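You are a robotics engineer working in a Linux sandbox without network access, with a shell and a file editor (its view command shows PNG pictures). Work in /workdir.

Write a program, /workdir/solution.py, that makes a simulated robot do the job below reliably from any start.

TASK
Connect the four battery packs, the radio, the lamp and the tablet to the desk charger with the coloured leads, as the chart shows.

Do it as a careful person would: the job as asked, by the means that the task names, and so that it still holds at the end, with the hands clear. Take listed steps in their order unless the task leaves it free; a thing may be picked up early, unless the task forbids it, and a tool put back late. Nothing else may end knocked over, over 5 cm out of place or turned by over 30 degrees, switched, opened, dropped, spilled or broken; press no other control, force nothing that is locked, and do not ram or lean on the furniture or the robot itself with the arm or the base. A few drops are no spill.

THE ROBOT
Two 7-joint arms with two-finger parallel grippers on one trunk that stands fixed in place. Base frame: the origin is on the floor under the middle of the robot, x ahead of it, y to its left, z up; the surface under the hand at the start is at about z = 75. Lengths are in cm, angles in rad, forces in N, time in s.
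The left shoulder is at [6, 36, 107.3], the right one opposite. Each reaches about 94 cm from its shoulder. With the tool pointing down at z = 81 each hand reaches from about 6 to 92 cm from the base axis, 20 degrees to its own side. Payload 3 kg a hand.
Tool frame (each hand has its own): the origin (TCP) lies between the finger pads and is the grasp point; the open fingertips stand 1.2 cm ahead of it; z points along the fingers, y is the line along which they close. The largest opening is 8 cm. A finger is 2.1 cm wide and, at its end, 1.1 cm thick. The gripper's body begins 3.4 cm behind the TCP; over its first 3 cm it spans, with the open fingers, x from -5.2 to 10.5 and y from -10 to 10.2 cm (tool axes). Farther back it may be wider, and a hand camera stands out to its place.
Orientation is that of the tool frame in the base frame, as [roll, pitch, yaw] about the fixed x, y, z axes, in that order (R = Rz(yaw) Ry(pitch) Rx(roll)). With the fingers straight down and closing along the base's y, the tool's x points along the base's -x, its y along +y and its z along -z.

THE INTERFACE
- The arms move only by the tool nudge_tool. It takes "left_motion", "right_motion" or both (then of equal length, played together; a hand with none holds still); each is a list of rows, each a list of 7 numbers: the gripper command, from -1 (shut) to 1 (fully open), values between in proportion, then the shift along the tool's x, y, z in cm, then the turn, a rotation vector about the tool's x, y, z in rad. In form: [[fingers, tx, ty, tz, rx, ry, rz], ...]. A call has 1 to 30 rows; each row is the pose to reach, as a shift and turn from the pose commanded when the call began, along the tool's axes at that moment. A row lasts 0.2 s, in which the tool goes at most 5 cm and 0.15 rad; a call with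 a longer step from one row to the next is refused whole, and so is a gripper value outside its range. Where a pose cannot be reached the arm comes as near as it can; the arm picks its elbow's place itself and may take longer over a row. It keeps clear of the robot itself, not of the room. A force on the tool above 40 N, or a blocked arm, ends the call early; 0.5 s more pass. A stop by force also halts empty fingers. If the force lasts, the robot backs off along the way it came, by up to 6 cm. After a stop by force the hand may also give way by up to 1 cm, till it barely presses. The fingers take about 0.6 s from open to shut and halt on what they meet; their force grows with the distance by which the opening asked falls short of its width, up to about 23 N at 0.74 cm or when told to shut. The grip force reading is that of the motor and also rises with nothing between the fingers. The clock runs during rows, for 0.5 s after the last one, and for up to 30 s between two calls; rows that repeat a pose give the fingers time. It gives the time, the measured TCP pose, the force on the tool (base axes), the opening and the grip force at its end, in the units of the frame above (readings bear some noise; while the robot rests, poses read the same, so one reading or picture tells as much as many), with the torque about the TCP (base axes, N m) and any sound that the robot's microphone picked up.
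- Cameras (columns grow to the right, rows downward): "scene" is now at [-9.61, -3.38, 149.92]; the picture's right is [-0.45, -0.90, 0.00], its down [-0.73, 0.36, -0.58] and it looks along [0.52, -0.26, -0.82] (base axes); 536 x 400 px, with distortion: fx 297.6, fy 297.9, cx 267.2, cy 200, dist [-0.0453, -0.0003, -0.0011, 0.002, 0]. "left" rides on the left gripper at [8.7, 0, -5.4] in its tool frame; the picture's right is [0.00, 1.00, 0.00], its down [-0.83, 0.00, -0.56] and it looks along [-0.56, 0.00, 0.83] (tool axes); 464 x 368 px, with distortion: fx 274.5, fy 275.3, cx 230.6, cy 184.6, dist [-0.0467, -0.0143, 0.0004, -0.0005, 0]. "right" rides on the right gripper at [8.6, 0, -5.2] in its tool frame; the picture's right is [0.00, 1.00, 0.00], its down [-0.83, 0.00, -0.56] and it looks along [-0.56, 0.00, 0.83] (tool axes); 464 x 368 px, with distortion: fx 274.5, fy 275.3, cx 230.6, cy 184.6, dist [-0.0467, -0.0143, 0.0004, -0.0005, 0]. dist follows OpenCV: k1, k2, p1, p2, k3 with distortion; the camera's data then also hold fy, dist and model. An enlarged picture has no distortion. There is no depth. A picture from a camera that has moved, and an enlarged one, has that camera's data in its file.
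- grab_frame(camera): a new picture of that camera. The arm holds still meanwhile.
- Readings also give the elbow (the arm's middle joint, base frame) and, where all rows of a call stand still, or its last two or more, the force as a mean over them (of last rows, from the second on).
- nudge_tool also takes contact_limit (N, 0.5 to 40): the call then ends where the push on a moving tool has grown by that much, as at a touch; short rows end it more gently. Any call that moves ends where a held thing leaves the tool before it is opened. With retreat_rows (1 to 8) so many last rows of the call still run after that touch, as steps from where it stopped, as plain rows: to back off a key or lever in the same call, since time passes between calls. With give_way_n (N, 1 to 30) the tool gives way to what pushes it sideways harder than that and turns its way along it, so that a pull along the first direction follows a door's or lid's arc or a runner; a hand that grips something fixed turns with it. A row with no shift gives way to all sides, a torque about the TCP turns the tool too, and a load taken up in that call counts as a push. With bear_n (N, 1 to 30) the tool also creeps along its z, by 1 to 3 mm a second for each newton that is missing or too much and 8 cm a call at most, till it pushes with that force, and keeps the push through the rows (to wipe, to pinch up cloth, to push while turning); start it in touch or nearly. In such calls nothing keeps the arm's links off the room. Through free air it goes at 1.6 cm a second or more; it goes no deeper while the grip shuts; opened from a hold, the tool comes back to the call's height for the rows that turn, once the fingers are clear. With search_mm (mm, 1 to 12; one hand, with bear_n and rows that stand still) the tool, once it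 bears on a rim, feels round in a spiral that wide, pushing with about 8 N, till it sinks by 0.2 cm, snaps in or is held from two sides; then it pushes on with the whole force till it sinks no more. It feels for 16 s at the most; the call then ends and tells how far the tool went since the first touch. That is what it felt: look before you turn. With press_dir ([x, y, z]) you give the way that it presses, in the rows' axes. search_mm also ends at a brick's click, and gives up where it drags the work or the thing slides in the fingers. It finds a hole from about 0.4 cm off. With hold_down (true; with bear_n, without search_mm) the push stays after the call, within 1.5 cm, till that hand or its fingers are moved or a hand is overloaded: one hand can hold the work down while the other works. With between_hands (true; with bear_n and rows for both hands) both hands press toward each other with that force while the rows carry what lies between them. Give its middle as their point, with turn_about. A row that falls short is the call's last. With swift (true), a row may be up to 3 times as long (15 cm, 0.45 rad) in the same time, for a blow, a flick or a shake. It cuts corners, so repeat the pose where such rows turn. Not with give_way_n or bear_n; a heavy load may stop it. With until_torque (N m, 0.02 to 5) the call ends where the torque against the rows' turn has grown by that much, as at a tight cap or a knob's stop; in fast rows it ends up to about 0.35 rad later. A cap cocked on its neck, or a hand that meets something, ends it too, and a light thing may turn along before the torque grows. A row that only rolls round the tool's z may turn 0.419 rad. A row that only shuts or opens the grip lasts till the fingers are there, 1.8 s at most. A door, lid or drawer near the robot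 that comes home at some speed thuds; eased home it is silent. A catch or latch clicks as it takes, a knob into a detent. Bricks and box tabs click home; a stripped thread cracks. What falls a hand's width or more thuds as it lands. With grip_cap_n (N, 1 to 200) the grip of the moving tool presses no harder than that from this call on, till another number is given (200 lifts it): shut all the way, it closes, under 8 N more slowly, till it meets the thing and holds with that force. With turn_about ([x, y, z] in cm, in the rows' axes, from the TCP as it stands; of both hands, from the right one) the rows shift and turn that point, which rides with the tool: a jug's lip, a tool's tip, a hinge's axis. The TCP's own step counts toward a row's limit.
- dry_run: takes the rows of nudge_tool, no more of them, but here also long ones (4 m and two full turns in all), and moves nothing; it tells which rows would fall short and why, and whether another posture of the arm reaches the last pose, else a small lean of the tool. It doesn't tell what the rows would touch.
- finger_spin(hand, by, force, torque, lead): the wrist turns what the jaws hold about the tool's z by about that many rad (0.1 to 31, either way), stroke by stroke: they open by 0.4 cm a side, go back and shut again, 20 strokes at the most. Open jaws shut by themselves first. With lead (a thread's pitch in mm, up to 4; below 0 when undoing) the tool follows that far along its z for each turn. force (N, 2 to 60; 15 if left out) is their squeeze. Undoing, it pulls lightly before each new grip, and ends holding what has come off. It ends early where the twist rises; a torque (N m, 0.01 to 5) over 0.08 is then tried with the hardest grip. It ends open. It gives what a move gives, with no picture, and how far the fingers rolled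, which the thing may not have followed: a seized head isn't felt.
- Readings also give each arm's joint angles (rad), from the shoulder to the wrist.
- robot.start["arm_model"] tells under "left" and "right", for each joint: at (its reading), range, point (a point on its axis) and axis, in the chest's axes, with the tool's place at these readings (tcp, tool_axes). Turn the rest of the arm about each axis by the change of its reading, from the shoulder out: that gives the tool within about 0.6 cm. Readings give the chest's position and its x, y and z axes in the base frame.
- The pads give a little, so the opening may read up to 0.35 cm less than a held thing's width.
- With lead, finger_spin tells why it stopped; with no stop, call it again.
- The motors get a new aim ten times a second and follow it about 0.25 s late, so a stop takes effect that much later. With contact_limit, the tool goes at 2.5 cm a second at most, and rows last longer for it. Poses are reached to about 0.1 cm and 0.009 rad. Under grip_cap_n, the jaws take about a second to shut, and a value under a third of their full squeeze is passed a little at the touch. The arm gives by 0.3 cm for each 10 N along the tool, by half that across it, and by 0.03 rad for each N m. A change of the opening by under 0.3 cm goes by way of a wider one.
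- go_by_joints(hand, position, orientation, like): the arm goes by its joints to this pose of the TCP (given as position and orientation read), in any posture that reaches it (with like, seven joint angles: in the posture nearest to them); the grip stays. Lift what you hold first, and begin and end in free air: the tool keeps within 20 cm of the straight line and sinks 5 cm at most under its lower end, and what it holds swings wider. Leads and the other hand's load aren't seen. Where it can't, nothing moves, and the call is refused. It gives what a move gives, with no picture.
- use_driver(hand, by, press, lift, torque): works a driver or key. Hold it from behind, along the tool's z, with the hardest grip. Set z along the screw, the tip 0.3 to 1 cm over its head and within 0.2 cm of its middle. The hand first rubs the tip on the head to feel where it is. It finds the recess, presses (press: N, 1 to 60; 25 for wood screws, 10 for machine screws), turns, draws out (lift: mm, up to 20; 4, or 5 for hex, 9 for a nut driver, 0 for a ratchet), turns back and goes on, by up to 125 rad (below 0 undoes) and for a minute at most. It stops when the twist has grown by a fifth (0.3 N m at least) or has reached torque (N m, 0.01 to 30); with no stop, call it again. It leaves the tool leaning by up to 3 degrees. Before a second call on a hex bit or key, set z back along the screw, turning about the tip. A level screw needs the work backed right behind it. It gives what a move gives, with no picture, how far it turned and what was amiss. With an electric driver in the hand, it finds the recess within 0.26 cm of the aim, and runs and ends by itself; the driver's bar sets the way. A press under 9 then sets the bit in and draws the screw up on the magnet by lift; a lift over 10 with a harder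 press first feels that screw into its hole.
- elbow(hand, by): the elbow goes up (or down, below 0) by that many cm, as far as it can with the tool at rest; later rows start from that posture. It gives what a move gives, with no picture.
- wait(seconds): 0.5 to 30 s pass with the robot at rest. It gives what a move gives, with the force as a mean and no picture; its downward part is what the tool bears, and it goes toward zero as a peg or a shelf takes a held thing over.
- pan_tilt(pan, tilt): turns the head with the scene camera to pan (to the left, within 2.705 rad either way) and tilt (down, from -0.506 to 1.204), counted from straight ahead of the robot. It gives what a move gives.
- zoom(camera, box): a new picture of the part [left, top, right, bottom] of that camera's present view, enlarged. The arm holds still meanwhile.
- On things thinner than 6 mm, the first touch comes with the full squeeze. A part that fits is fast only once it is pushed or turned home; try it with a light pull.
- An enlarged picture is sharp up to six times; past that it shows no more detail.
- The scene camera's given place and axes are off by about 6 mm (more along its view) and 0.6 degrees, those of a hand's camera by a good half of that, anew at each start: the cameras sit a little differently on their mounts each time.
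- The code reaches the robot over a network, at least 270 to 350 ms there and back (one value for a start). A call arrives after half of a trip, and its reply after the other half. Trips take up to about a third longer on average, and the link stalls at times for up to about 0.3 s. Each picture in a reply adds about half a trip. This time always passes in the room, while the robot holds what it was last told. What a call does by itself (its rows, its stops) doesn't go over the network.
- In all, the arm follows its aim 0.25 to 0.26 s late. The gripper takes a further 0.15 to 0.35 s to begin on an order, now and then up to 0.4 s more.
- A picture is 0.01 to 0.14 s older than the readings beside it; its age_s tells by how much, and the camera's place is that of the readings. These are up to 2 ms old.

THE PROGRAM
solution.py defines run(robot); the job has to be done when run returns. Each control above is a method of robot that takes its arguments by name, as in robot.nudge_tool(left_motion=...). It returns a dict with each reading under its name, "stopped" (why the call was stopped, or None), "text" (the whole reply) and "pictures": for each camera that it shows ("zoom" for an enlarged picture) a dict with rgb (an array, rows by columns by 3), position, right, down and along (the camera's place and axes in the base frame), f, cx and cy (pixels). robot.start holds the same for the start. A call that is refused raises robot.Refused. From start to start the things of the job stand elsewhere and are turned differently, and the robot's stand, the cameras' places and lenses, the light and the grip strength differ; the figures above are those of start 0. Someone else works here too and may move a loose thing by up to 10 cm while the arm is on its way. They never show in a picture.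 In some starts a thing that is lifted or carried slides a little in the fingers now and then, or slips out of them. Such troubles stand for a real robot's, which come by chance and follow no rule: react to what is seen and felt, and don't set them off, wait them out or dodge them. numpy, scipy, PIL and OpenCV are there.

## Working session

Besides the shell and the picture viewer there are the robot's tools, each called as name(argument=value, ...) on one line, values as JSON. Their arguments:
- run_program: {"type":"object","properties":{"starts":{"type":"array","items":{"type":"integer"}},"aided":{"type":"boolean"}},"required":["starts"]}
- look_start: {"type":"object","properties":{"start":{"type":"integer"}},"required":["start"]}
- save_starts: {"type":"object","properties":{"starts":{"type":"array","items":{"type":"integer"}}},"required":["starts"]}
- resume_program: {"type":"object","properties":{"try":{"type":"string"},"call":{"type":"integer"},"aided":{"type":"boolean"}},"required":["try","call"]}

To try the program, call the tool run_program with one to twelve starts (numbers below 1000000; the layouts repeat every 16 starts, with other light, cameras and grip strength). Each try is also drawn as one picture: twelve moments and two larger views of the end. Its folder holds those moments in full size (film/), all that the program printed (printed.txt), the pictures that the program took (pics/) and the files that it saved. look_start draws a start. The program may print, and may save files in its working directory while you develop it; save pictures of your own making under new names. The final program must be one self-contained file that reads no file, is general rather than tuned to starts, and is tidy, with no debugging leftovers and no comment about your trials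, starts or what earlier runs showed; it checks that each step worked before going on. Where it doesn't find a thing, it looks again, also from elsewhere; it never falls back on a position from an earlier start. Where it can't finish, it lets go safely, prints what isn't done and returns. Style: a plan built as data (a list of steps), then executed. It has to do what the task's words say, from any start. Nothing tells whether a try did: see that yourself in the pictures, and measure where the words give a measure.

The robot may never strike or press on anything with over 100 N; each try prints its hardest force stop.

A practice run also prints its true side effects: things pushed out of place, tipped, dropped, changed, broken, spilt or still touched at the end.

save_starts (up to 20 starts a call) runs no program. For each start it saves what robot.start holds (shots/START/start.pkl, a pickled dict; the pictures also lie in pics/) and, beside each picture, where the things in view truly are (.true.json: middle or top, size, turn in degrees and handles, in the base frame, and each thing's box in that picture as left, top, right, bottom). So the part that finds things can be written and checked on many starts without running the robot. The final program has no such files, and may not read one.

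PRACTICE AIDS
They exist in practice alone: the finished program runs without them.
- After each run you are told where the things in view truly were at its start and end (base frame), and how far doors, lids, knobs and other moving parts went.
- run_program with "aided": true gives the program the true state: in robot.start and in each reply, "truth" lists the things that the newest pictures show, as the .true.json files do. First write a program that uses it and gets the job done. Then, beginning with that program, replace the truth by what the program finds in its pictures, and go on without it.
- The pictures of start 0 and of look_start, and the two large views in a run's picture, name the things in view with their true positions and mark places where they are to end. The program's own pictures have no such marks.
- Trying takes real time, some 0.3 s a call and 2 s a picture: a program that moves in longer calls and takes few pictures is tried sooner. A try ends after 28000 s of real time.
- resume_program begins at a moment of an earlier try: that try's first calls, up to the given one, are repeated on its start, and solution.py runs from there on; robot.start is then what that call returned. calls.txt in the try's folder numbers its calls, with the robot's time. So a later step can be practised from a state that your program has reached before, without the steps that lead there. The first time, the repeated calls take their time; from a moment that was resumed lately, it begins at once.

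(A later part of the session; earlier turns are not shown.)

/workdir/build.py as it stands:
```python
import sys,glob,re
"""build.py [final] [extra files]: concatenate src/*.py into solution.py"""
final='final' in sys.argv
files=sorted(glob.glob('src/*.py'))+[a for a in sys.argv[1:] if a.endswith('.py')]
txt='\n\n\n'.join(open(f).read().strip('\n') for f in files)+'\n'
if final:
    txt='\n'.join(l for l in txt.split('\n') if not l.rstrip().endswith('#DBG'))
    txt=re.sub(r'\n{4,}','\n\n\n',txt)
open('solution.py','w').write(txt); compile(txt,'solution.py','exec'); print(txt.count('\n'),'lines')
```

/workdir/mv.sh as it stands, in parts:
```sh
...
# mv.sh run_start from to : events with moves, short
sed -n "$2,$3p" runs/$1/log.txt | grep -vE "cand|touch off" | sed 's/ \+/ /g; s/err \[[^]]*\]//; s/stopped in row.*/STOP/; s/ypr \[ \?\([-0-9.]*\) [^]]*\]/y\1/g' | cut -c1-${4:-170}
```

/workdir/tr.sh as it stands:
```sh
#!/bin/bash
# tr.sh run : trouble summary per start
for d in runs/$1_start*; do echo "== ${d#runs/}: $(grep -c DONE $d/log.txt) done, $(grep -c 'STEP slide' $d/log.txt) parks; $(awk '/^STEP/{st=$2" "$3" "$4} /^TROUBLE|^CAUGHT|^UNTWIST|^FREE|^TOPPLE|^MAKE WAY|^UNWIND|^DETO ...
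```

run_program(starts=[354,355,356,357,358,359,363,399,415,353,364,366])

```text
start 354: the program ran to its end; ended at 1398 s after 553 calls; force stops 0; side effects: none; picture: runs/042_start354/film.png
truly, at the start (base frame, cm): yellow charging lead middle [48.9, 5.9, 75.2]; yellow barrel plug middle [60.7, 9.4, 75.5], turned -85.0 degrees; yellow barrel plug middle [61.1, 4.6, 75.5], turned -85.0 degrees; black charging lead middle [56.6, 0.9, 75.2]; black barrel plug middle [69.1, 2.8, 75.5], turned -106.0 degrees; black barrel plug middle [67.8, -1.9, 75.5], turned -106.0 degrees; red charging lead middle [57.1, -18.4, 75.2]; red barrel plug middle [66.8, -10.9, 75.5], turned -64.0 degrees; red barrel plug middle [69.0, -15.2, 75.5], turned -64.0 degrees; blue charging lead middle [56.5, -33.5, 75.6]; blue barrel plug middle [66.7, -26.7, 75.5], turned -72.0 degrees; blue barrel plug middle [68.2, -31.3, 75.5], turned -72.0 degrees; green charging lead middle [50.0, -29.6, 75.2]; green flat plug middle [61.7, -33.3, 75.4], turned -118.0 degrees; green small plug middle [59.3, -37.4, 75.4], turned -118.0 degrees; orange charging lead middle [45.2, -42.3, 75.2]
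truly, at the end (base frame, cm): yellow charging lead middle [60.0, -8.2, 76.8]; yellow barrel plug middle [70.3, -15.3, 78.6], turned -90.0 degrees; yellow barrel plug middle [70.3, -1.5, 78.6], turned -90.0 degrees; black charging lead middle [59.0, -3.3, 76.5]; black barrel plug middle [70.3, 5.3, 78.6], turned -90.0 degrees; black barrel plug middle [70.3, -9.5, 78.6], turned -90.0 degrees; red charging lead middle [59.6, -8.8, 76.6]; red barrel plug middle [70.3, 1.9, 78.6], turned -90.0 degrees; red barrel plug middle [70.3, -18.2, 78.6], turned -90.0 degrees; blue charging lead middle [60.2, -3.2, 78.4]; blue barrel plug middle [70.3, -12.4, 78.6], turned -90.0 degrees; blue barrel plug middle [70.3, 8.7, 78.6], turned -90.0 degrees; green charging lead middle [60.9, -42.1, 76.7]; green flat plug middle [70.3, -27.9, 78.5], turned -90.0 degrees; green small plug middle [70.2, -55.7, 78.6], turned -91.0 degrees; orange charging lead middle [60.2, -34.3, 76.4]
All leads are connected.

start 355: the program ran to its end; ended at 1603 s after 630 calls; force stops 0; side effects: none; picture: runs/042_start355/film.png
truly, at the start (base frame, cm): yellow charging lead middle [44.7, 19.7, 75.4]; yellow barrel plug middle [57.0, 20.3, 75.5], turned -97.0 degrees; yellow barrel plug middle [56.4, 15.7, 75.5], turned -105.0 degrees; black charging lead middle [44.4, 14.0, 75.2]; black barrel plug middle [55.2, 8.4, 75.5], turned -122.0 degrees; black barrel plug middle [52.4, 4.6, 75.5], turned -126.0 degrees; red charging lead middle [40.2, 0.6, 75.2]; red barrel plug middle [52.5, -0.3, 75.5], turned -106.0 degrees; red barrel plug middle [51.2, -5.0, 75.5], turned -106.0 degrees; blue charging lead middle [45.3, -9.3, 75.2]; blue barrel plug middle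 [57.6, -10.1, 75.5], turned -105.0 degrees; blue barrel plug middle [56.4, -14.7, 75.5], turned -105.0 degrees; green charging lead middle [35.9, -25.0, 75.3]; green flat plug middle [46.5, -19.0, 75.4], turned -68.0 degrees; green small plug middle [48.2, -23.4, 75.4], turned -72.0 degrees; orange charging lead middle [37.5, -30.3, 75.2]
truly, at the end (base frame, cm): yellow charging lead middle [49.9, 1.8, 76.7]; yellow barrel plug middle [60.3, -5.3, 78.6], turned -90.0 degrees; yellow barrel plug middle [60.3, 8.5, 78.6], turned -90.0 degrees; black charging lead middle [49.1, 8.6, 76.3]; black barrel plug middle [60.3, 15.3, 78.6], turned -90.0 degrees; black barrel plug middle [60.3, 0.5, 78.6], turned -90.0 degrees; red charging lead middle [49.6, 1.4, 76.6]; red barrel plug middle [60.3, 11.9, 78.6], turned -90.0 degrees; red barrel plug middle [60.3, -8.2, 78.6], turned -90.0 degrees; blue charging lead middle [51.3, 8.1, 77.1]; blue barrel plug middle [60.3, -2.4, 78.6], turned -90.0 degrees; blue barrel plug middle [60.3, 18.7, 78.6], turned -90.0 degrees; green charging lead middle [51.0, -31.5, 76.7]; green flat plug middle [60.3, -17.9, 78.6], turned -90.0 degrees; green small plug middle [60.2, -45.7, 78.6], turned -90.0 degrees; orange charging lead middle [50.2, -24.4, 76.5]
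All leads are connected.

start 356: the program ran to its end; ended at 1757 s after 702 calls; force stops 0; side effects: none; picture: runs/042_start356/film.png
truly, at the start (base frame, cm): yellow charging lead middle [48.3, -2.7, 75.2]; yellow barrel plug middle [60.3, 0.4, 75.5], turned -86.0 degrees; yellow barrel plug middle [60.6, -4.4, 75.5], turned -86.0 degrees; black charging lead middle [50.5, -10.8, 75.2]; black barrel plug middle [62.7, -9.7, 75.5], turned -96.0 degrees; black barrel plug middle [62.2, -14.5, 75.5], turned -96.0 degrees; red charging lead middle [50.4, -20.7, 75.2]; red barrel plug middle [62.6, -21.7, 75.5], turned -106.0 degrees; red barrel plug middle [61.3, -26.3, 75.5], turned -106.0 degrees; blue charging lead middle [48.4, -29.2, 75.2]; blue barrel plug middle [61.0, -30.0, 75.5], turned -95.0 degrees; blue barrel plug middle [59.3, -33.6, 75.5], turned -102.0 degrees; green charging lead middle [51.3, -38.4, 75.2]; green flat plug middle [63.5, -40.7, 75.4], turned -107.0 degrees; green small plug middle [61.5, -44.9, 75.4], turned -113.0 degrees; orange charging lead middle [45.8, -57.5, 75.4]
truly, at the end (base frame, cm): yellow charging lead middle [59.8, -18.2, 76.8]; yellow barrel plug middle [70.3, -25.3, 78.5], turned -90.0 degrees; yellow barrel plug middle [70.3, -11.5, 78.6], turned -90.0 degrees; black charging lead middle [58.9, -12.0, 76.4]; black barrel plug middle [70.3, -4.7, 78.6], turned -90.0 degrees; black barrel plug middle [70.3, -19.4, 78.6], turned -91.0 degrees; red charging lead middle [59.5, -18.5, 76.5]; red barrel plug middle [70.3, -8.1, 78.6], turned -90.0 degrees; red barrel plug middle [70.3, -28.2, 78.5], turned -90.0 degrees; blue charging lead middle [61.3, -11.8, 77.2]; blue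 barrel plug middle [70.3, -22.4, 78.6], turned -91.0 degrees; blue barrel plug middle [70.3, -1.3, 78.6], turned -90.0 degrees; green charging lead middle [61.0, -51.6, 76.5]; green flat plug middle [70.3, -37.9, 78.6], turned -89.0 degrees; green small plug middle [70.2, -65.7, 78.6], turned -90.0 degrees; orange charging lead middle [62.3, -43.5, 76.9]
All leads are connected.

start 357: the program ran to its end; ended at 1701 s after 702 calls; force stops 0; side effects: none; picture: runs/042_start357/film.png
truly, at the start (base frame, cm): yellow charging lead middle [33.9, -7.7, 75.2]; yellow barrel plug middle [46.2, -8.1, 75.6], turned -106.0 degrees; yellow barrel plug middle [45.0, -13.0, 75.6], turned -99.0 degrees; black charging lead middle [47.1, -8.5, 75.2]; black barrel plug middle [58.5, -3.6, 75.5], turned -78.0 degrees; black barrel plug middle [59.4, -8.3, 75.5], turned -78.0 degrees; red charging lead middle [45.7, -16.5, 75.2]; red barrel plug middle [57.7, -13.8, 75.5], turned -89.0 degrees; red barrel plug middle [57.8, -18.6, 75.5], turned -89.0 degrees; blue charging lead middle [40.7, -25.0, 75.2]; blue barrel plug middle [52.4, -28.8, 75.5], turned -120.0 degrees; blue barrel plug middle [50.0, -33.0, 75.5], turned -120.0 degrees; green charging lead middle [41.6, -48.5, 75.2]; green flat plug middle [52.2, -42.2, 75.4], turned -70.0 degrees; green small plug middle [53.7, -46.7, 75.4], turned -70.0 degrees; orange charging lead middle [46.1, -56.1, 75.2]
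truly, at the end (base frame, cm): yellow charging lead middle [49.9, -18.3, 76.9]; yellow barrel plug middle [60.3, -25.3, 78.5], turned -90.0 degrees; yellow barrel plug middle [60.3, -11.5, 78.6], turned -90.0 degrees; black charging lead middle [48.9, -11.6, 76.5]; black barrel plug middle [60.3, -4.7, 78.5], turned -90.0 degrees; black barrel plug middle [60.3, -19.5, 78.5], turned -90.0 degrees; red charging lead middle [49.4, -18.2, 76.4]; red barrel plug middle [60.3, -8.1, 78.6], turned -88.0 degrees; red barrel plug middle [60.3, -28.1, 78.6], turned -91.0 degrees; blue charging lead middle [51.3, -11.9, 77.2]; blue barrel plug middle [60.3, -22.4, 78.6], turned -90.0 degrees; blue barrel plug middle [60.3, -1.3, 78.6], turned -90.0 degrees; green charging lead middle [51.0, -51.6, 76.8]; green flat plug middle [60.3, -37.9, 78.6], turned -90.0 degrees; green small plug middle [60.2, -65.7, 78.6], turned -90.0 degrees; orange charging lead middle [50.1, -44.5, 76.5]
All leads are connected.

start 358: the program ran to its end; ended at 1367 s after 542 calls; force stops 0; side effects: none; picture: runs/042_start358/film.png
truly, at the start (base frame, cm): yellow charging lead middle [36.6, 10.0, 75.2]; yellow barrel plug middle [48.9, 8.7, 75.5], turned -108.0 degrees; yellow barrel plug middle [47.4, 4.1, 75.5], turned -108.0 degrees; black charging lead middle [46.7, -5.4, 75.2]; black barrel plug middle [58.8, -2.9, 75.5], turned -90.0 degrees; black barrel plug middle [58.9, -7.7, 75.5], turned -90.0 degrees; red charging lead middle [42.4, -13.7, 75.2]; red barrel plug middle [54.6, -13.0, 75.5], turned -98.0 degrees; red barrel plug middle [54.0, -17.7, 75.5], turned -98.0 degrees; blue charging lead middle [44.2, -31.3, 75.3]; blue barrel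 plug middle [55.6, -27.1, 75.5], turned -81.0 degrees; blue barrel plug middle [56.4, -31.9, 75.5], turned -81.0 degrees; green charging lead middle [35.3, -27.2, 75.2]; green flat plug middle [47.3, -24.3, 75.4], turned -87.0 degrees; green small plug middle [47.4, -29.1, 75.4], turned -87.0 degrees; orange charging lead middle [43.8, -42.3, 75.2]
truly, at the end (base frame, cm): yellow charging lead middle [49.8, -7.1, 76.8]; yellow barrel plug middle [60.3, -15.3, 78.6], turned -90.0 degrees; yellow barrel plug middle [60.3, -1.5, 78.6], turned -90.0 degrees; black charging lead middle [48.9, -2.3, 76.5]; black barrel plug middle [60.3, 5.3, 78.6], turned -90.0 degrees; black barrel plug middle [60.3, -9.5, 78.6], turned -90.0 degrees; red charging lead middle [49.9, -9.4, 76.6]; red barrel plug middle [60.3, 1.9, 78.6], turned -90.0 degrees; red barrel plug middle [60.3, -18.2, 78.6], turned -90.0 degrees; blue charging lead middle [50.2, -2.7, 78.1]; blue barrel plug middle [60.3, -12.4, 78.6], turned -90.0 degrees; blue barrel plug middle [60.3, 8.7, 78.6], turned -89.0 degrees; green charging lead middle [50.9, -42.3, 76.7]; green flat plug middle [60.3, -27.9, 78.5], turned -90.0 degrees; green small plug middle [60.2, -55.7, 78.5], turned -90.0 degrees; orange charging lead middle [50.1, -34.4, 76.7]
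All leads are connected.

start 359: the program ran to its end; ended at 1400 s after 582 calls; force stops 0; side effects: none; picture: runs/042_start359/film.png
truly, at the start (base frame, cm): yellow charging lead middle [46.7, 17.2, 75.4]; yellow barrel plug middle [57.7, 23.3, 75.5], turned -69.0 degrees; yellow barrel plug middle [58.5, 18.6, 75.5], turned -75.0 degrees; black charging lead middle [45.7, 8.6, 75.4]; black barrel plug middle [57.7, 7.4, 75.5], turned -104.0 degrees; black barrel plug middle [56.7, 2.7, 75.5], turned -106.0 degrees; red charging lead middle [40.8, -5.6, 75.2]; red barrel plug middle [52.3, -2.3, 75.5], turned -84.0 degrees; red barrel plug middle [53.1, -4.8, 75.5], turned -80.0 degrees; blue charging lead middle [40.7, -11.0, 75.4]; blue barrel plug middle [53.1, -10.5, 75.5], turned -97.0 degrees; blue barrel plug middle [52.2, -15.1, 75.5], turned -101.0 degrees; green charging lead middle [41.9, -18.4, 75.2]; green flat plug middle [54.1, -20.4, 75.4], turned -110.0 degrees; green small plug middle [52.3, -24.8, 75.4], turned -110.0 degrees; orange charging lead middle [46.5, -28.3, 75.2]
truly, at the end (base frame, cm): yellow charging lead middle [50.2, 2.0, 76.3]; yellow barrel plug middle [60.3, -5.3, 78.6], turned -90.0 degrees; yellow barrel plug middle [60.3, 8.5, 78.5], turned -90.0 degrees; black charging lead middle [49.0, 8.6, 76.3]; black barrel plug middle [60.3, 15.3, 78.6], turned -90.0 degrees; black barrel plug middle [60.3, 0.5, 78.6], turned -90.0 degrees; red charging lead middle [49.5, 1.5, 76.7]; red barrel plug middle [60.3, 11.9, 78.6], turned -90.0 degrees; red barrel plug middle [60.3, -8.2, 78.6], turned -90.0 degrees; blue charging lead middle [51.4, 8.1, 77.1]; blue barrel plug middle [60.3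, -2.4, 78.6], turned -90.0 degrees; blue barrel plug middle [60.3, 18.7, 78.6], turned -90.0 degrees; green charging lead middle [50.9, -31.8, 76.6]; green flat plug middle [60.2, -18.0, 78.6], turned -87.0 degrees; green small plug middle [60.2, -45.7, 78.6], turned -90.0 degrees; orange charging lead middle [50.7, -24.6, 76.3]
All leads are connected.

start 363: the program ran to its end; ended at 1543 s after 624 calls; force stops 0; side effects: none; picture: runs/042_start363/film.png
truly, at the start (base frame, cm): yellow charging lead middle [43.7, -6.4, 75.2]; yellow barrel plug middle [54.4, -0.4, 75.5], turned -72.0 degrees; yellow barrel plug middle [55.9, -4.9, 75.5], turned -72.0 degrees; black charging lead middle [45.5, -18.4, 75.2]; black barrel plug middle [56.3, -12.4, 75.5], turned -72.0 degrees; black barrel plug middle [57.8, -16.9, 75.5], turned -72.0 degrees; red charging lead middle [43.3, -30.5, 75.2]; red barrel plug middle [52.5, -22.2, 75.5], turned -59.0 degrees; red barrel plug middle [54.6, -26.4, 75.5], turned -66.0 degrees; blue charging lead middle [45.6, -37.3, 75.2]; blue barrel plug middle [56.6, -31.8, 75.5], turned -73.0 degrees; blue barrel plug middle [57.9, -36.5, 75.5], turned -80.0 degrees; green charging lead middle [44.9, -44.1, 75.2]; green flat plug middle [56.6, -40.2, 75.4], turned -83.0 degrees; green small plug middle [57.1, -45.0, 75.4], turned -83.0 degrees; orange charging lead middle [46.6, -57.3, 75.2]
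truly, at the end (base frame, cm): yellow charging lead middle [49.8, -18.3, 77.0]; yellow barrel plug middle [60.3, -25.3, 78.6], turned -90.0 degrees; yellow barrel plug middle [60.3, -11.5, 78.5], turned -90.0 degrees; black charging lead middle [49.0, -10.8, 76.6]; black barrel plug middle [60.3, -4.7, 78.6], turned -90.0 degrees; black barrel plug middle [60.3, -19.5, 78.6], turned -90.0 degrees; red charging lead middle [50.0, -18.7, 76.8]; red barrel plug middle [60.3, -8.1, 78.6], turned -90.0 degrees; red barrel plug middle [60.3, -28.2, 78.6], turned -90.0 degrees; blue charging lead middle [51.3, -12.1, 77.0]; blue barrel plug middle [60.3, -22.4, 78.6], turned -90.0 degrees; blue barrel plug middle [60.3, -1.3, 78.5], turned -90.0 degrees; green charging lead middle [51.0, -51.6, 76.7]; green flat plug middle [60.3, -37.9, 78.6], turned -90.0 degrees; green small plug middle [60.2, -65.7, 78.6], turned -90.0 degrees; orange charging lead middle [50.2, -44.3, 76.5]
All leads are connected.

start 399: the program ran to its end; ended at 1727 s after 688 calls; force stops 0; side effects: none; picture: runs/042_start399/film.png
truly, at the start (base frame, cm): yellow charging lead middle [50.8, 4.6, 75.2]; yellow barrel plug middle [63.0, 6.4, 75.5], turned -92.0 degrees; yellow barrel plug middle [62.8, 1.6, 75.5], turned -92.0 degrees; black charging lead middle [47.0, -8.7, 75.4]; black barrel plug middle [57.9, -2.8, 75.6], turned -70.0 degrees; black barrel plug middle [59.1, -7.2, 75.6], turned -71.0 degrees; red charging lead middle [52.8, -8.5, 75.2]; red barrel plug middle [64.2, -13.2, 75.5], turned -125.0 degrees; red barrel plug middle [61.5, -17.1, 75.5], turned -123.0 degrees; blue charging lead middle [47.7, -24.4, 75.2]; blue barrel plug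 middle [59.6, -21.3, 75.5], turned -86.0 degrees; blue barrel plug middle [59.9, -26.1, 75.5], turned -86.0 degrees; green charging lead middle [44.4, -33.8, 75.3]; green flat plug middle [56.9, -33.6, 75.4], turned -96.0 degrees; green small plug middle [55.4, -38.2, 75.5], turned -101.0 degrees; orange charging lead middle [51.9, -33.5, 75.4]
truly, at the end (base frame, cm): yellow charging lead middle [54.9, -8.1, 76.7]; yellow barrel plug middle [65.3, -15.3, 78.6], turned -90.0 degrees; yellow barrel plug middle [65.3, -1.5, 78.6], turned -90.0 degrees; black charging lead middle [54.0, -1.7, 76.4]; black barrel plug middle [65.3, 5.3, 78.6], turned -90.0 degrees; black barrel plug middle [65.3, -9.5, 78.6], turned -90.0 degrees; red charging lead middle [61.2, -4.9, 77.0]; red barrel plug middle [65.3, 1.9, 78.6], turned -90.0 degrees; red barrel plug middle [65.3, -18.1, 78.6], turned -92.0 degrees; blue charging lead middle [56.3, -1.9, 77.2]; blue barrel plug middle [65.3, -12.4, 78.6], turned -90.0 degrees; blue barrel plug middle [65.3, 8.7, 78.6], turned -90.0 degrees; green charging lead middle [56.1, -41.5, 76.6]; green flat plug middle [65.3, -27.9, 78.6], turned -90.0 degrees; green small plug middle [65.2, -55.7, 78.6], turned -90.0 degrees; orange charging lead middle [55.6, -34.3, 76.1]
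All leads are connected.

start 415: the program ran to its end; ended at 1522 s after 615 calls; force stops 0; side effects: none; picture: runs/042_start415/film.png
truly, at the start (base frame, cm): yellow charging lead middle [50.8, 4.6, 75.2]; yellow barrel plug middle [63.0, 6.4, 75.5], turned -92.0 degrees; yellow barrel plug middle [62.8, 1.6, 75.5], turned -92.0 degrees; black charging lead middle [47.0, -8.7, 75.4]; black barrel plug middle [57.9, -2.8, 75.6], turned -70.0 degrees; black barrel plug middle [59.1, -7.2, 75.6], turned -71.0 degrees; red charging lead middle [52.8, -8.5, 75.2]; red barrel plug middle [64.2, -13.2, 75.5], turned -125.0 degrees; red barrel plug middle [61.5, -17.1, 75.5], turned -123.0 degrees; blue charging lead middle [47.7, -24.4, 75.2]; blue barrel plug middle [59.6, -21.3, 75.5], turned -86.0 degrees; blue barrel plug middle [59.9, -26.1, 75.5], turned -86.0 degrees; green charging lead middle [44.4, -33.8, 75.3]; green flat plug middle [56.9, -33.6, 75.4], turned -96.0 degrees; green small plug middle [55.4, -38.2, 75.5], turned -101.0 degrees; orange charging lead middle [51.9, -33.5, 75.4]
truly, at the end (base frame, cm): yellow charging lead middle [54.9, -8.1, 76.6]; yellow barrel plug middle [65.3, -15.3, 78.6], turned -90.0 degrees; yellow barrel plug middle [65.3, -1.5, 78.6], turned -90.0 degrees; black charging lead middle [54.0, -2.5, 76.4]; black barrel plug middle [65.3, 5.3, 78.6], turned -90.0 degrees; black barrel plug middle [65.3, -9.5, 78.6], turned -90.0 degrees; red charging lead middle [60.8, -5.2, 77.0]; red barrel plug middle [65.3, 1.9, 78.5], turned -89.0 degrees; red barrel plug middle [65.3, -18.2, 78.6], turned -90.0 degrees; blue charging lead middle [56.3, -1.9, 77.2]; blue barrel plug middle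 [65.3, -12.4, 78.5], turned -90.0 degrees; blue barrel plug middle [65.3, 8.7, 78.6], turned -90.0 degrees; green charging lead middle [56.1, -41.5, 76.6]; green flat plug middle [65.3, -27.9, 78.6], turned -90.0 degrees; green small plug middle [65.2, -55.7, 78.6], turned -90.0 degrees; orange charging lead middle [55.5, -34.3, 76.1]
All leads are connected.

start 353: the program ran to its end; ended at 1637 s after 695 calls; force stops 0; side effects: none; picture: runs/042_start353/film.png
truly, at the start (base frame, cm): yellow charging lead middle [43.0, 9.7, 75.2]; yellow barrel plug middle [55.3, 9.3, 75.5], turned -103.0 degrees; yellow barrel plug middle [54.2, 4.6, 75.5], turned -103.0 degrees; black charging lead middle [44.7, -13.6, 75.3]; black barrel plug middle [54.5, -6.2, 75.5], turned -63.0 degrees; black barrel plug middle [56.7, -10.5, 75.5], turned -63.0 degrees; red charging lead middle [33.1, -19.1, 75.3]; red barrel plug middle [45.1, -14.5, 75.5], turned -75.0 degrees; red barrel plug middle [44.5, -19.1, 75.6], turned -69.0 degrees; blue charging lead middle [41.2, -23.9, 75.3]; blue barrel plug middle [52.0, -20.5, 75.5], turned -86.0 degrees; blue barrel plug middle [54.2, -24.5, 75.5], turned -83.0 degrees; green charging lead middle [40.3, -37.5, 75.2]; green flat plug middle [52.5, -35.7, 75.4], turned -93.0 degrees; green small plug middle [52.1, -40.5, 75.4], turned -93.0 degrees; orange charging lead middle [35.2, -54.0, 75.2]
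truly, at the end (base frame, cm): yellow charging lead middle [44.8, -12.8, 76.9]; yellow barrel plug middle [55.3, -20.3, 78.5], turned -90.0 degrees; yellow barrel plug middle [55.3, -6.5, 78.6], turned -90.0 degrees; black charging lead middle [44.0, -5.9, 76.6]; black barrel plug middle [55.3, 0.3, 78.6], turned -90.0 degrees; black barrel plug middle [55.3, -14.5, 78.6], turned -90.0 degrees; red charging lead middle [44.5, -13.7, 76.8]; red barrel plug middle [55.3, -3.1, 78.6], turned -90.0 degrees; red barrel plug middle [55.3, -23.2, 78.6], turned -90.0 degrees; blue charging lead middle [46.4, -7.2, 77.0]; blue barrel plug middle [55.3, -17.4, 78.6], turned -90.0 degrees; blue barrel plug middle [55.3, 3.7, 78.6], turned -89.0 degrees; green charging lead middle [45.9, -46.6, 76.9]; green flat plug middle [55.3, -32.9, 78.6], turned -90.0 degrees; green small plug middle [55.2, -60.7, 78.6], turned -90.0 degrees; orange charging lead middle [45.1, -39.4, 76.8]
All leads are connected.

start 364: the program ran to its end; ended at 1424 s after 605 calls; force stops 0; side effects: none; picture: runs/042_start364/film.png
truly, at the start (base frame, cm): yellow charging lead middle [40.7, 6.9, 75.2]; yellow barrel plug middle [52.6, 10.1, 75.5], turned -86.0 degrees; yellow barrel plug middle [52.9, 5.4, 75.5], turned -86.0 degrees; black charging lead middle [35.2, -8.7, 75.2]; black barrel plug middle [47.5, -8.1, 75.5], turned -99.0 degrees; black barrel plug middle [46.8, -12.9, 75.5], turned -99.0 degrees; red charging lead middle [35.9, -20.4, 75.2]; red barrel plug middle [47.6, -16.9, 75.5], turned -85.0 degrees; red barrel plug middle [48.1, -21.6, 75.5], turned -85.0 degrees; blue charging lead middle [42.7, -33.6, 75.2]; blue barrel plug middle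 [54.3, -32.6, 75.5], turned -84.0 degrees; blue barrel plug middle [54.8, -37.3, 75.5], turned -83.0 degrees; green charging lead middle [35.9, -38.2, 75.2]; green flat plug middle [48.2, -37.7, 75.4], turned -99.0 degrees; green small plug middle [47.4, -42.4, 75.4], turned -99.0 degrees; orange charging lead middle [32.9, -47.7, 75.2]
truly, at the end (base frame, cm): yellow charging lead middle [44.9, -13.2, 76.9]; yellow barrel plug middle [55.3, -20.3, 78.6], turned -90.0 degrees; yellow barrel plug middle [55.3, -6.5, 78.6], turned -90.0 degrees; black charging lead middle [43.9, -7.2, 76.5]; black barrel plug middle [55.3, 0.3, 78.6], turned -90.0 degrees; black barrel plug middle [55.3, -14.5, 78.6], turned -90.0 degrees; red charging lead middle [44.5, -13.5, 76.6]; red barrel plug middle [55.3, -3.1, 78.6], turned -90.0 degrees; red barrel plug middle [55.3, -23.2, 78.6], turned -90.0 degrees; blue charging lead middle [46.2, -6.7, 77.4]; blue barrel plug middle [55.3, -17.4, 78.6], turned -90.0 degrees; blue barrel plug middle [55.3, 3.7, 78.6], turned -90.0 degrees; green charging lead middle [46.0, -46.6, 76.7]; green flat plug middle [55.3, -32.9, 78.6], turned -90.0 degrees; green small plug middle [55.2, -60.7, 78.6], turned -91.0 degrees; orange charging lead middle [45.2, -39.5, 76.5]
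All leads are connected.

start 366: the program ran to its end; ended at 1659 s after 674 calls; force stops 0; side effects: none; picture: runs/042_start366/film.png
truly, at the start (base frame, cm): yellow charging lead middle [29.6, 4.8, 75.2]; yellow barrel plug middle [39.1, 11.1, 75.5], turned -69.0 degrees; yellow barrel plug middle [42.1, 8.2, 75.5], turned -73.0 degrees; black charging lead middle [31.9, -0.7, 76.4]; black barrel plug middle [43.7, 2.8, 75.7], turned -73.0 degrees; black barrel plug middle [43.9, -2.0, 75.5], turned -100.0 degrees; red charging lead middle [41.8, -0.8, 75.2]; red barrel plug middle [53.2, 3.5, 75.5], turned -80.0 degrees; red barrel plug middle [54.1, -1.2, 75.5], turned -80.0 degrees; blue charging lead middle [38.6, -17.9, 75.2]; blue barrel plug middle [50.6, -15.0, 75.5], turned -87.0 degrees; blue barrel plug middle [50.8, -19.8, 75.5], turned -87.0 degrees; green charging lead middle [39.0, -27.9, 75.2]; green flat plug middle [50.9, -24.6, 75.4], turned -86.0 degrees; green small plug middle [51.1, -29.4, 75.4], turned -86.0 degrees; orange charging lead middle [31.2, -36.0, 75.2]
truly, at the end (base frame, cm): yellow charging lead middle [45.0, -3.9, 77.0]; yellow barrel plug middle [55.3, -10.3, 78.6], turned -90.0 degrees; yellow barrel plug middle [55.3, 3.5, 78.6], turned -90.0 degrees; black charging lead middle [43.9, 2.5, 76.6]; black barrel plug middle [55.3, 10.3, 78.6], turned -90.0 degrees; black barrel plug middle [55.3, -4.5, 78.6], turned -91.0 degrees; red charging lead middle [44.5, -2.9, 76.4]; red barrel plug middle [55.3, 6.9, 78.6], turned -90.0 degrees; red barrel plug middle [55.3, -13.2, 78.6], turned -90.0 degrees; blue charging lead middle [46.7, 3.0, 77.8]; blue barrel plug middle [55.3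, -7.4, 78.5], turned -2.0 degrees; blue barrel plug middle [55.3, 13.7, 78.6], turned -134.0 degrees; green charging lead middle [46.0, -36.6, 76.5]; green flat plug middle [55.3, -22.9, 78.6], turned -89.0 degrees; green small plug middle [55.2, -50.7, 78.6], turned -90.0 degrees; orange charging lead middle [45.1, -29.4, 76.6]
All leads are connected.
```

```bash
cd /workdir; ./tr.sh 042 200; grep -E "ASKEW|PULL THROUGH" runs/042_start*/log.txt | grep -v "{'tablet'" | sed 's/runs.042_//; s/.log.txt//; s/ \+/ /g' | cut -c1-150; grep -n "passed its limit" runs/042_start*/log.txt | sed 's/ \+/ /g; s/q \[[^]]*\]//; s/stopped in row/row/; s/(right hand): the force on the tool passed its limit//; s/(the readings.*//; s/runs.//; s/.log.txt//' | cut -c1-200
```

```text
== 042_start353: 14 done, 9 parks; 
   428 slide_back port 3: MAKE WAY pack 4 8.2; 
   521 deliver port 1: MAKE WAY pack 4 5.9; 
   908 deliver pack 3: fingers don't hold it alon; its plug is entangled with; 
   1112 deliver port 3: MAKE WAY tablet 3.5; 
   1120 slide_back tablet green: its plug is entangled with; 
   1327 deliver port C: plug needs a better grip; FREE; 
== 042_start354: 14 done, 4 parks; 
   749 deliver pack 1: something is under fingers; 
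   1008 deliver tablet green: FREE; 
== 042_start355: 14 done, 9 parks; 
   418 slide_back port 2: MAKE WAY pack 3 7.0; 
   444 slide_back pack 3: MAKE WAY pack 4 4.6; 
   530 deliver pack 2: MAKE WAY pack 4 2.0; 
   734 deliver pack 4: its plug is entangled with; 
== 042_start356: 14 done, 10 parks; 
   968 deliver port B: MAKE WAY port A 9.6; 
   1037 slide_back port A: its plug wasn't found; MAKE WAY lamp 9.9; 
   1058 slide_back lamp orange: fingers don't hold it alon; fingers don't hold it alon; FREE; 
   1188 deliver radio purple: something is under fingers; its plug is entangled with; 
   1290 deliver lamp orange: fingers don't hold it alon; 
   1350 deliver port A: fingers don't hold it alon; fingers don't hold it alon; 
== 042_start357: 14 done, 10 parks; 
   477 slide_back pack 2: MAKE WAY port 1 3.6; 
   565 deliver pack 3: MAKE WAY port 1 3.6; 
   588 slide_back port 1: CAUGHT; lead or hand caught on som; 
   1270 deliver port C: CAUGHT; lead or hand caught on som; 
== 042_start358: 14 done, 4 parks; 
   529 deliver pack 3: its plug is entangled with; its plug is entangled with; 
   1060 deliver tablet green: plug needs a better grip; 
== 042_start359: 14 done, 6 parks; 
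   390 slide_back pack 4: MAKE WAY pack 3 1.6; 
== 042_start363: 14 done, 7 parks; 
   295 slide_back tablet green: UNWIND; UNWIND; UNWIND; UNWIND; UNWIND; UNWIND; UNWIND; UNWIND; 
   592 deliver port 1: MAKE WAY port 4 1.6; 
   620 slide_back port 4: MAKE WAY port 3 2.2; 
   1097 deliver pack 3: its plug is entangled with; 
== 042_start364: 14 done, 5 parks; 
   157 slide_back pack 3: UNWIND; 
   352 slide_back port C: MAKE WAY pack 3 1.7; 
   382 slide_back pack 3: arm can't get there clear ; 
== 042_start366: 14 done, 10 parks; 
   468 slide_back pack 1: MAKE WAY port 2 3.7; 
   559 deliver pack 3: MAKE WAY port 2 4.5; 
   718 deliver pack 2: its plug is entangled with; MAKE WAY port 2 4.5; 
   837 slide_back port 2: FREE; 
== 042_start399: 14 done, 10 parks; 
   491 deliver pack 2: MAKE WAY pack 3 3.0; 
   641 deliver pack 3: its plug is entangled with; its plug is entangled with; 
   757 deliver pack 4: its plug is entangled with; 
   1087 deliver lamp orange: MAKE WAY port C 6.9; 
   1108 slide_back port C: FREE; MAKE WAY tablet 1.7; 
   1127 slide_back tablet green: its plug is entangled with; 
== 042_start415: 14 done, 10 parks; 
   468 deliver port 1: MAKE WAY pack 3 4.6; 
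   959 deliver lamp orange: MAKE WAY port C 7.4; 
   980 slide_back port C: FREE; MAKE WAY tablet 1.6; 
   1004 slide_back tablet green: its plug is entangled with; 
```

```bash
cd /workdir && ls && ls runs | tail -5 && diff -rq src src_042; python build.py final && python names.py; wc -l solution.py; grep -n "DBG\|log(" solution.py | head
```

```text
build.py
caught.sh
dev.py
e1.py
e10.py
e11.py
e12.py
e13.py
e14.py
e15.py
e16.py
e17.py
e18.py
e19.py
e2.py
e3.py
e4.py
e5.py
e6.py
e7.py
e8.py
e9.py
ed.py
endv.py
ev.sh
exp
kin.py
lg.sh
lib0.py
log.txt
lq.sh
m.png
m1.png
mkres.py
mont.py
mos.py
mv.sh
names.py
ov.py
pics
runs
sh.py
shots
sock.py
solution.py
src
src_023
src_025
src_027
src_028
src_032
src_035
src_038
src_039
src_042
src_old
src_v1
st.py
start0
t1.py
t10.py
t11.py
t12.py
t13.py
t14.py
t15.py
t16.py
t17.py
t18.py
t19.py
t2.py
t20.py
t21.py
t22.py
t23.py
t24.py
t25.py
t26.py
t27.py
t28.py
t29.py
t3.py
t30.py
t31.py
t32.py
t33.py
t34.py
t35.py
t36.py
t37.py
t38.py
t39.py
t4.py
t40.pkl
t40.py
t41.py
t42.py
t43.py
t44.py
t45.py
t46.py
t47.py
t48.py
t49.py
t5.py
t50.out
t50.py
t6.py
t7.py
t8.py
t9.py
tr.sh
tri.py
view
xp1.py
xp2.py
xp3.py
xp4.py
xp5.py
xp6.py
xp7.py
xp8.py
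xp_base.py
xp_res.py
042_start363
042_start364
042_start366
042_start399
042_start415
2062 lines
unused sort_colours mask
never used run
ATTR? self STEP 698
long lines 0
2062 solution.py
455:    light = np.log(face.mean(-1) + 6)
```

```bash
cd /workdir && python endv.py 042; cat endv.py
```

```text
import sys,glob,cv2,numpy as np
ims=[]
for d in sorted(glob.glob(f'runs/{sys.argv[1]}_start*')):
    im=cv2.imread(d+'/film.png')[600:,690:1230].copy(); cv2.putText(im,d[-3:],(20,25),0,0.8,(0,255,255),2); ims.append(im[:330])
while len(ims)%3: ims.append(ims[0]*0)
cv2.imwrite('m.png',np.vstack([np.hstack(ims[i:i+3]) for i in range(0,len(ims),3)]))
```

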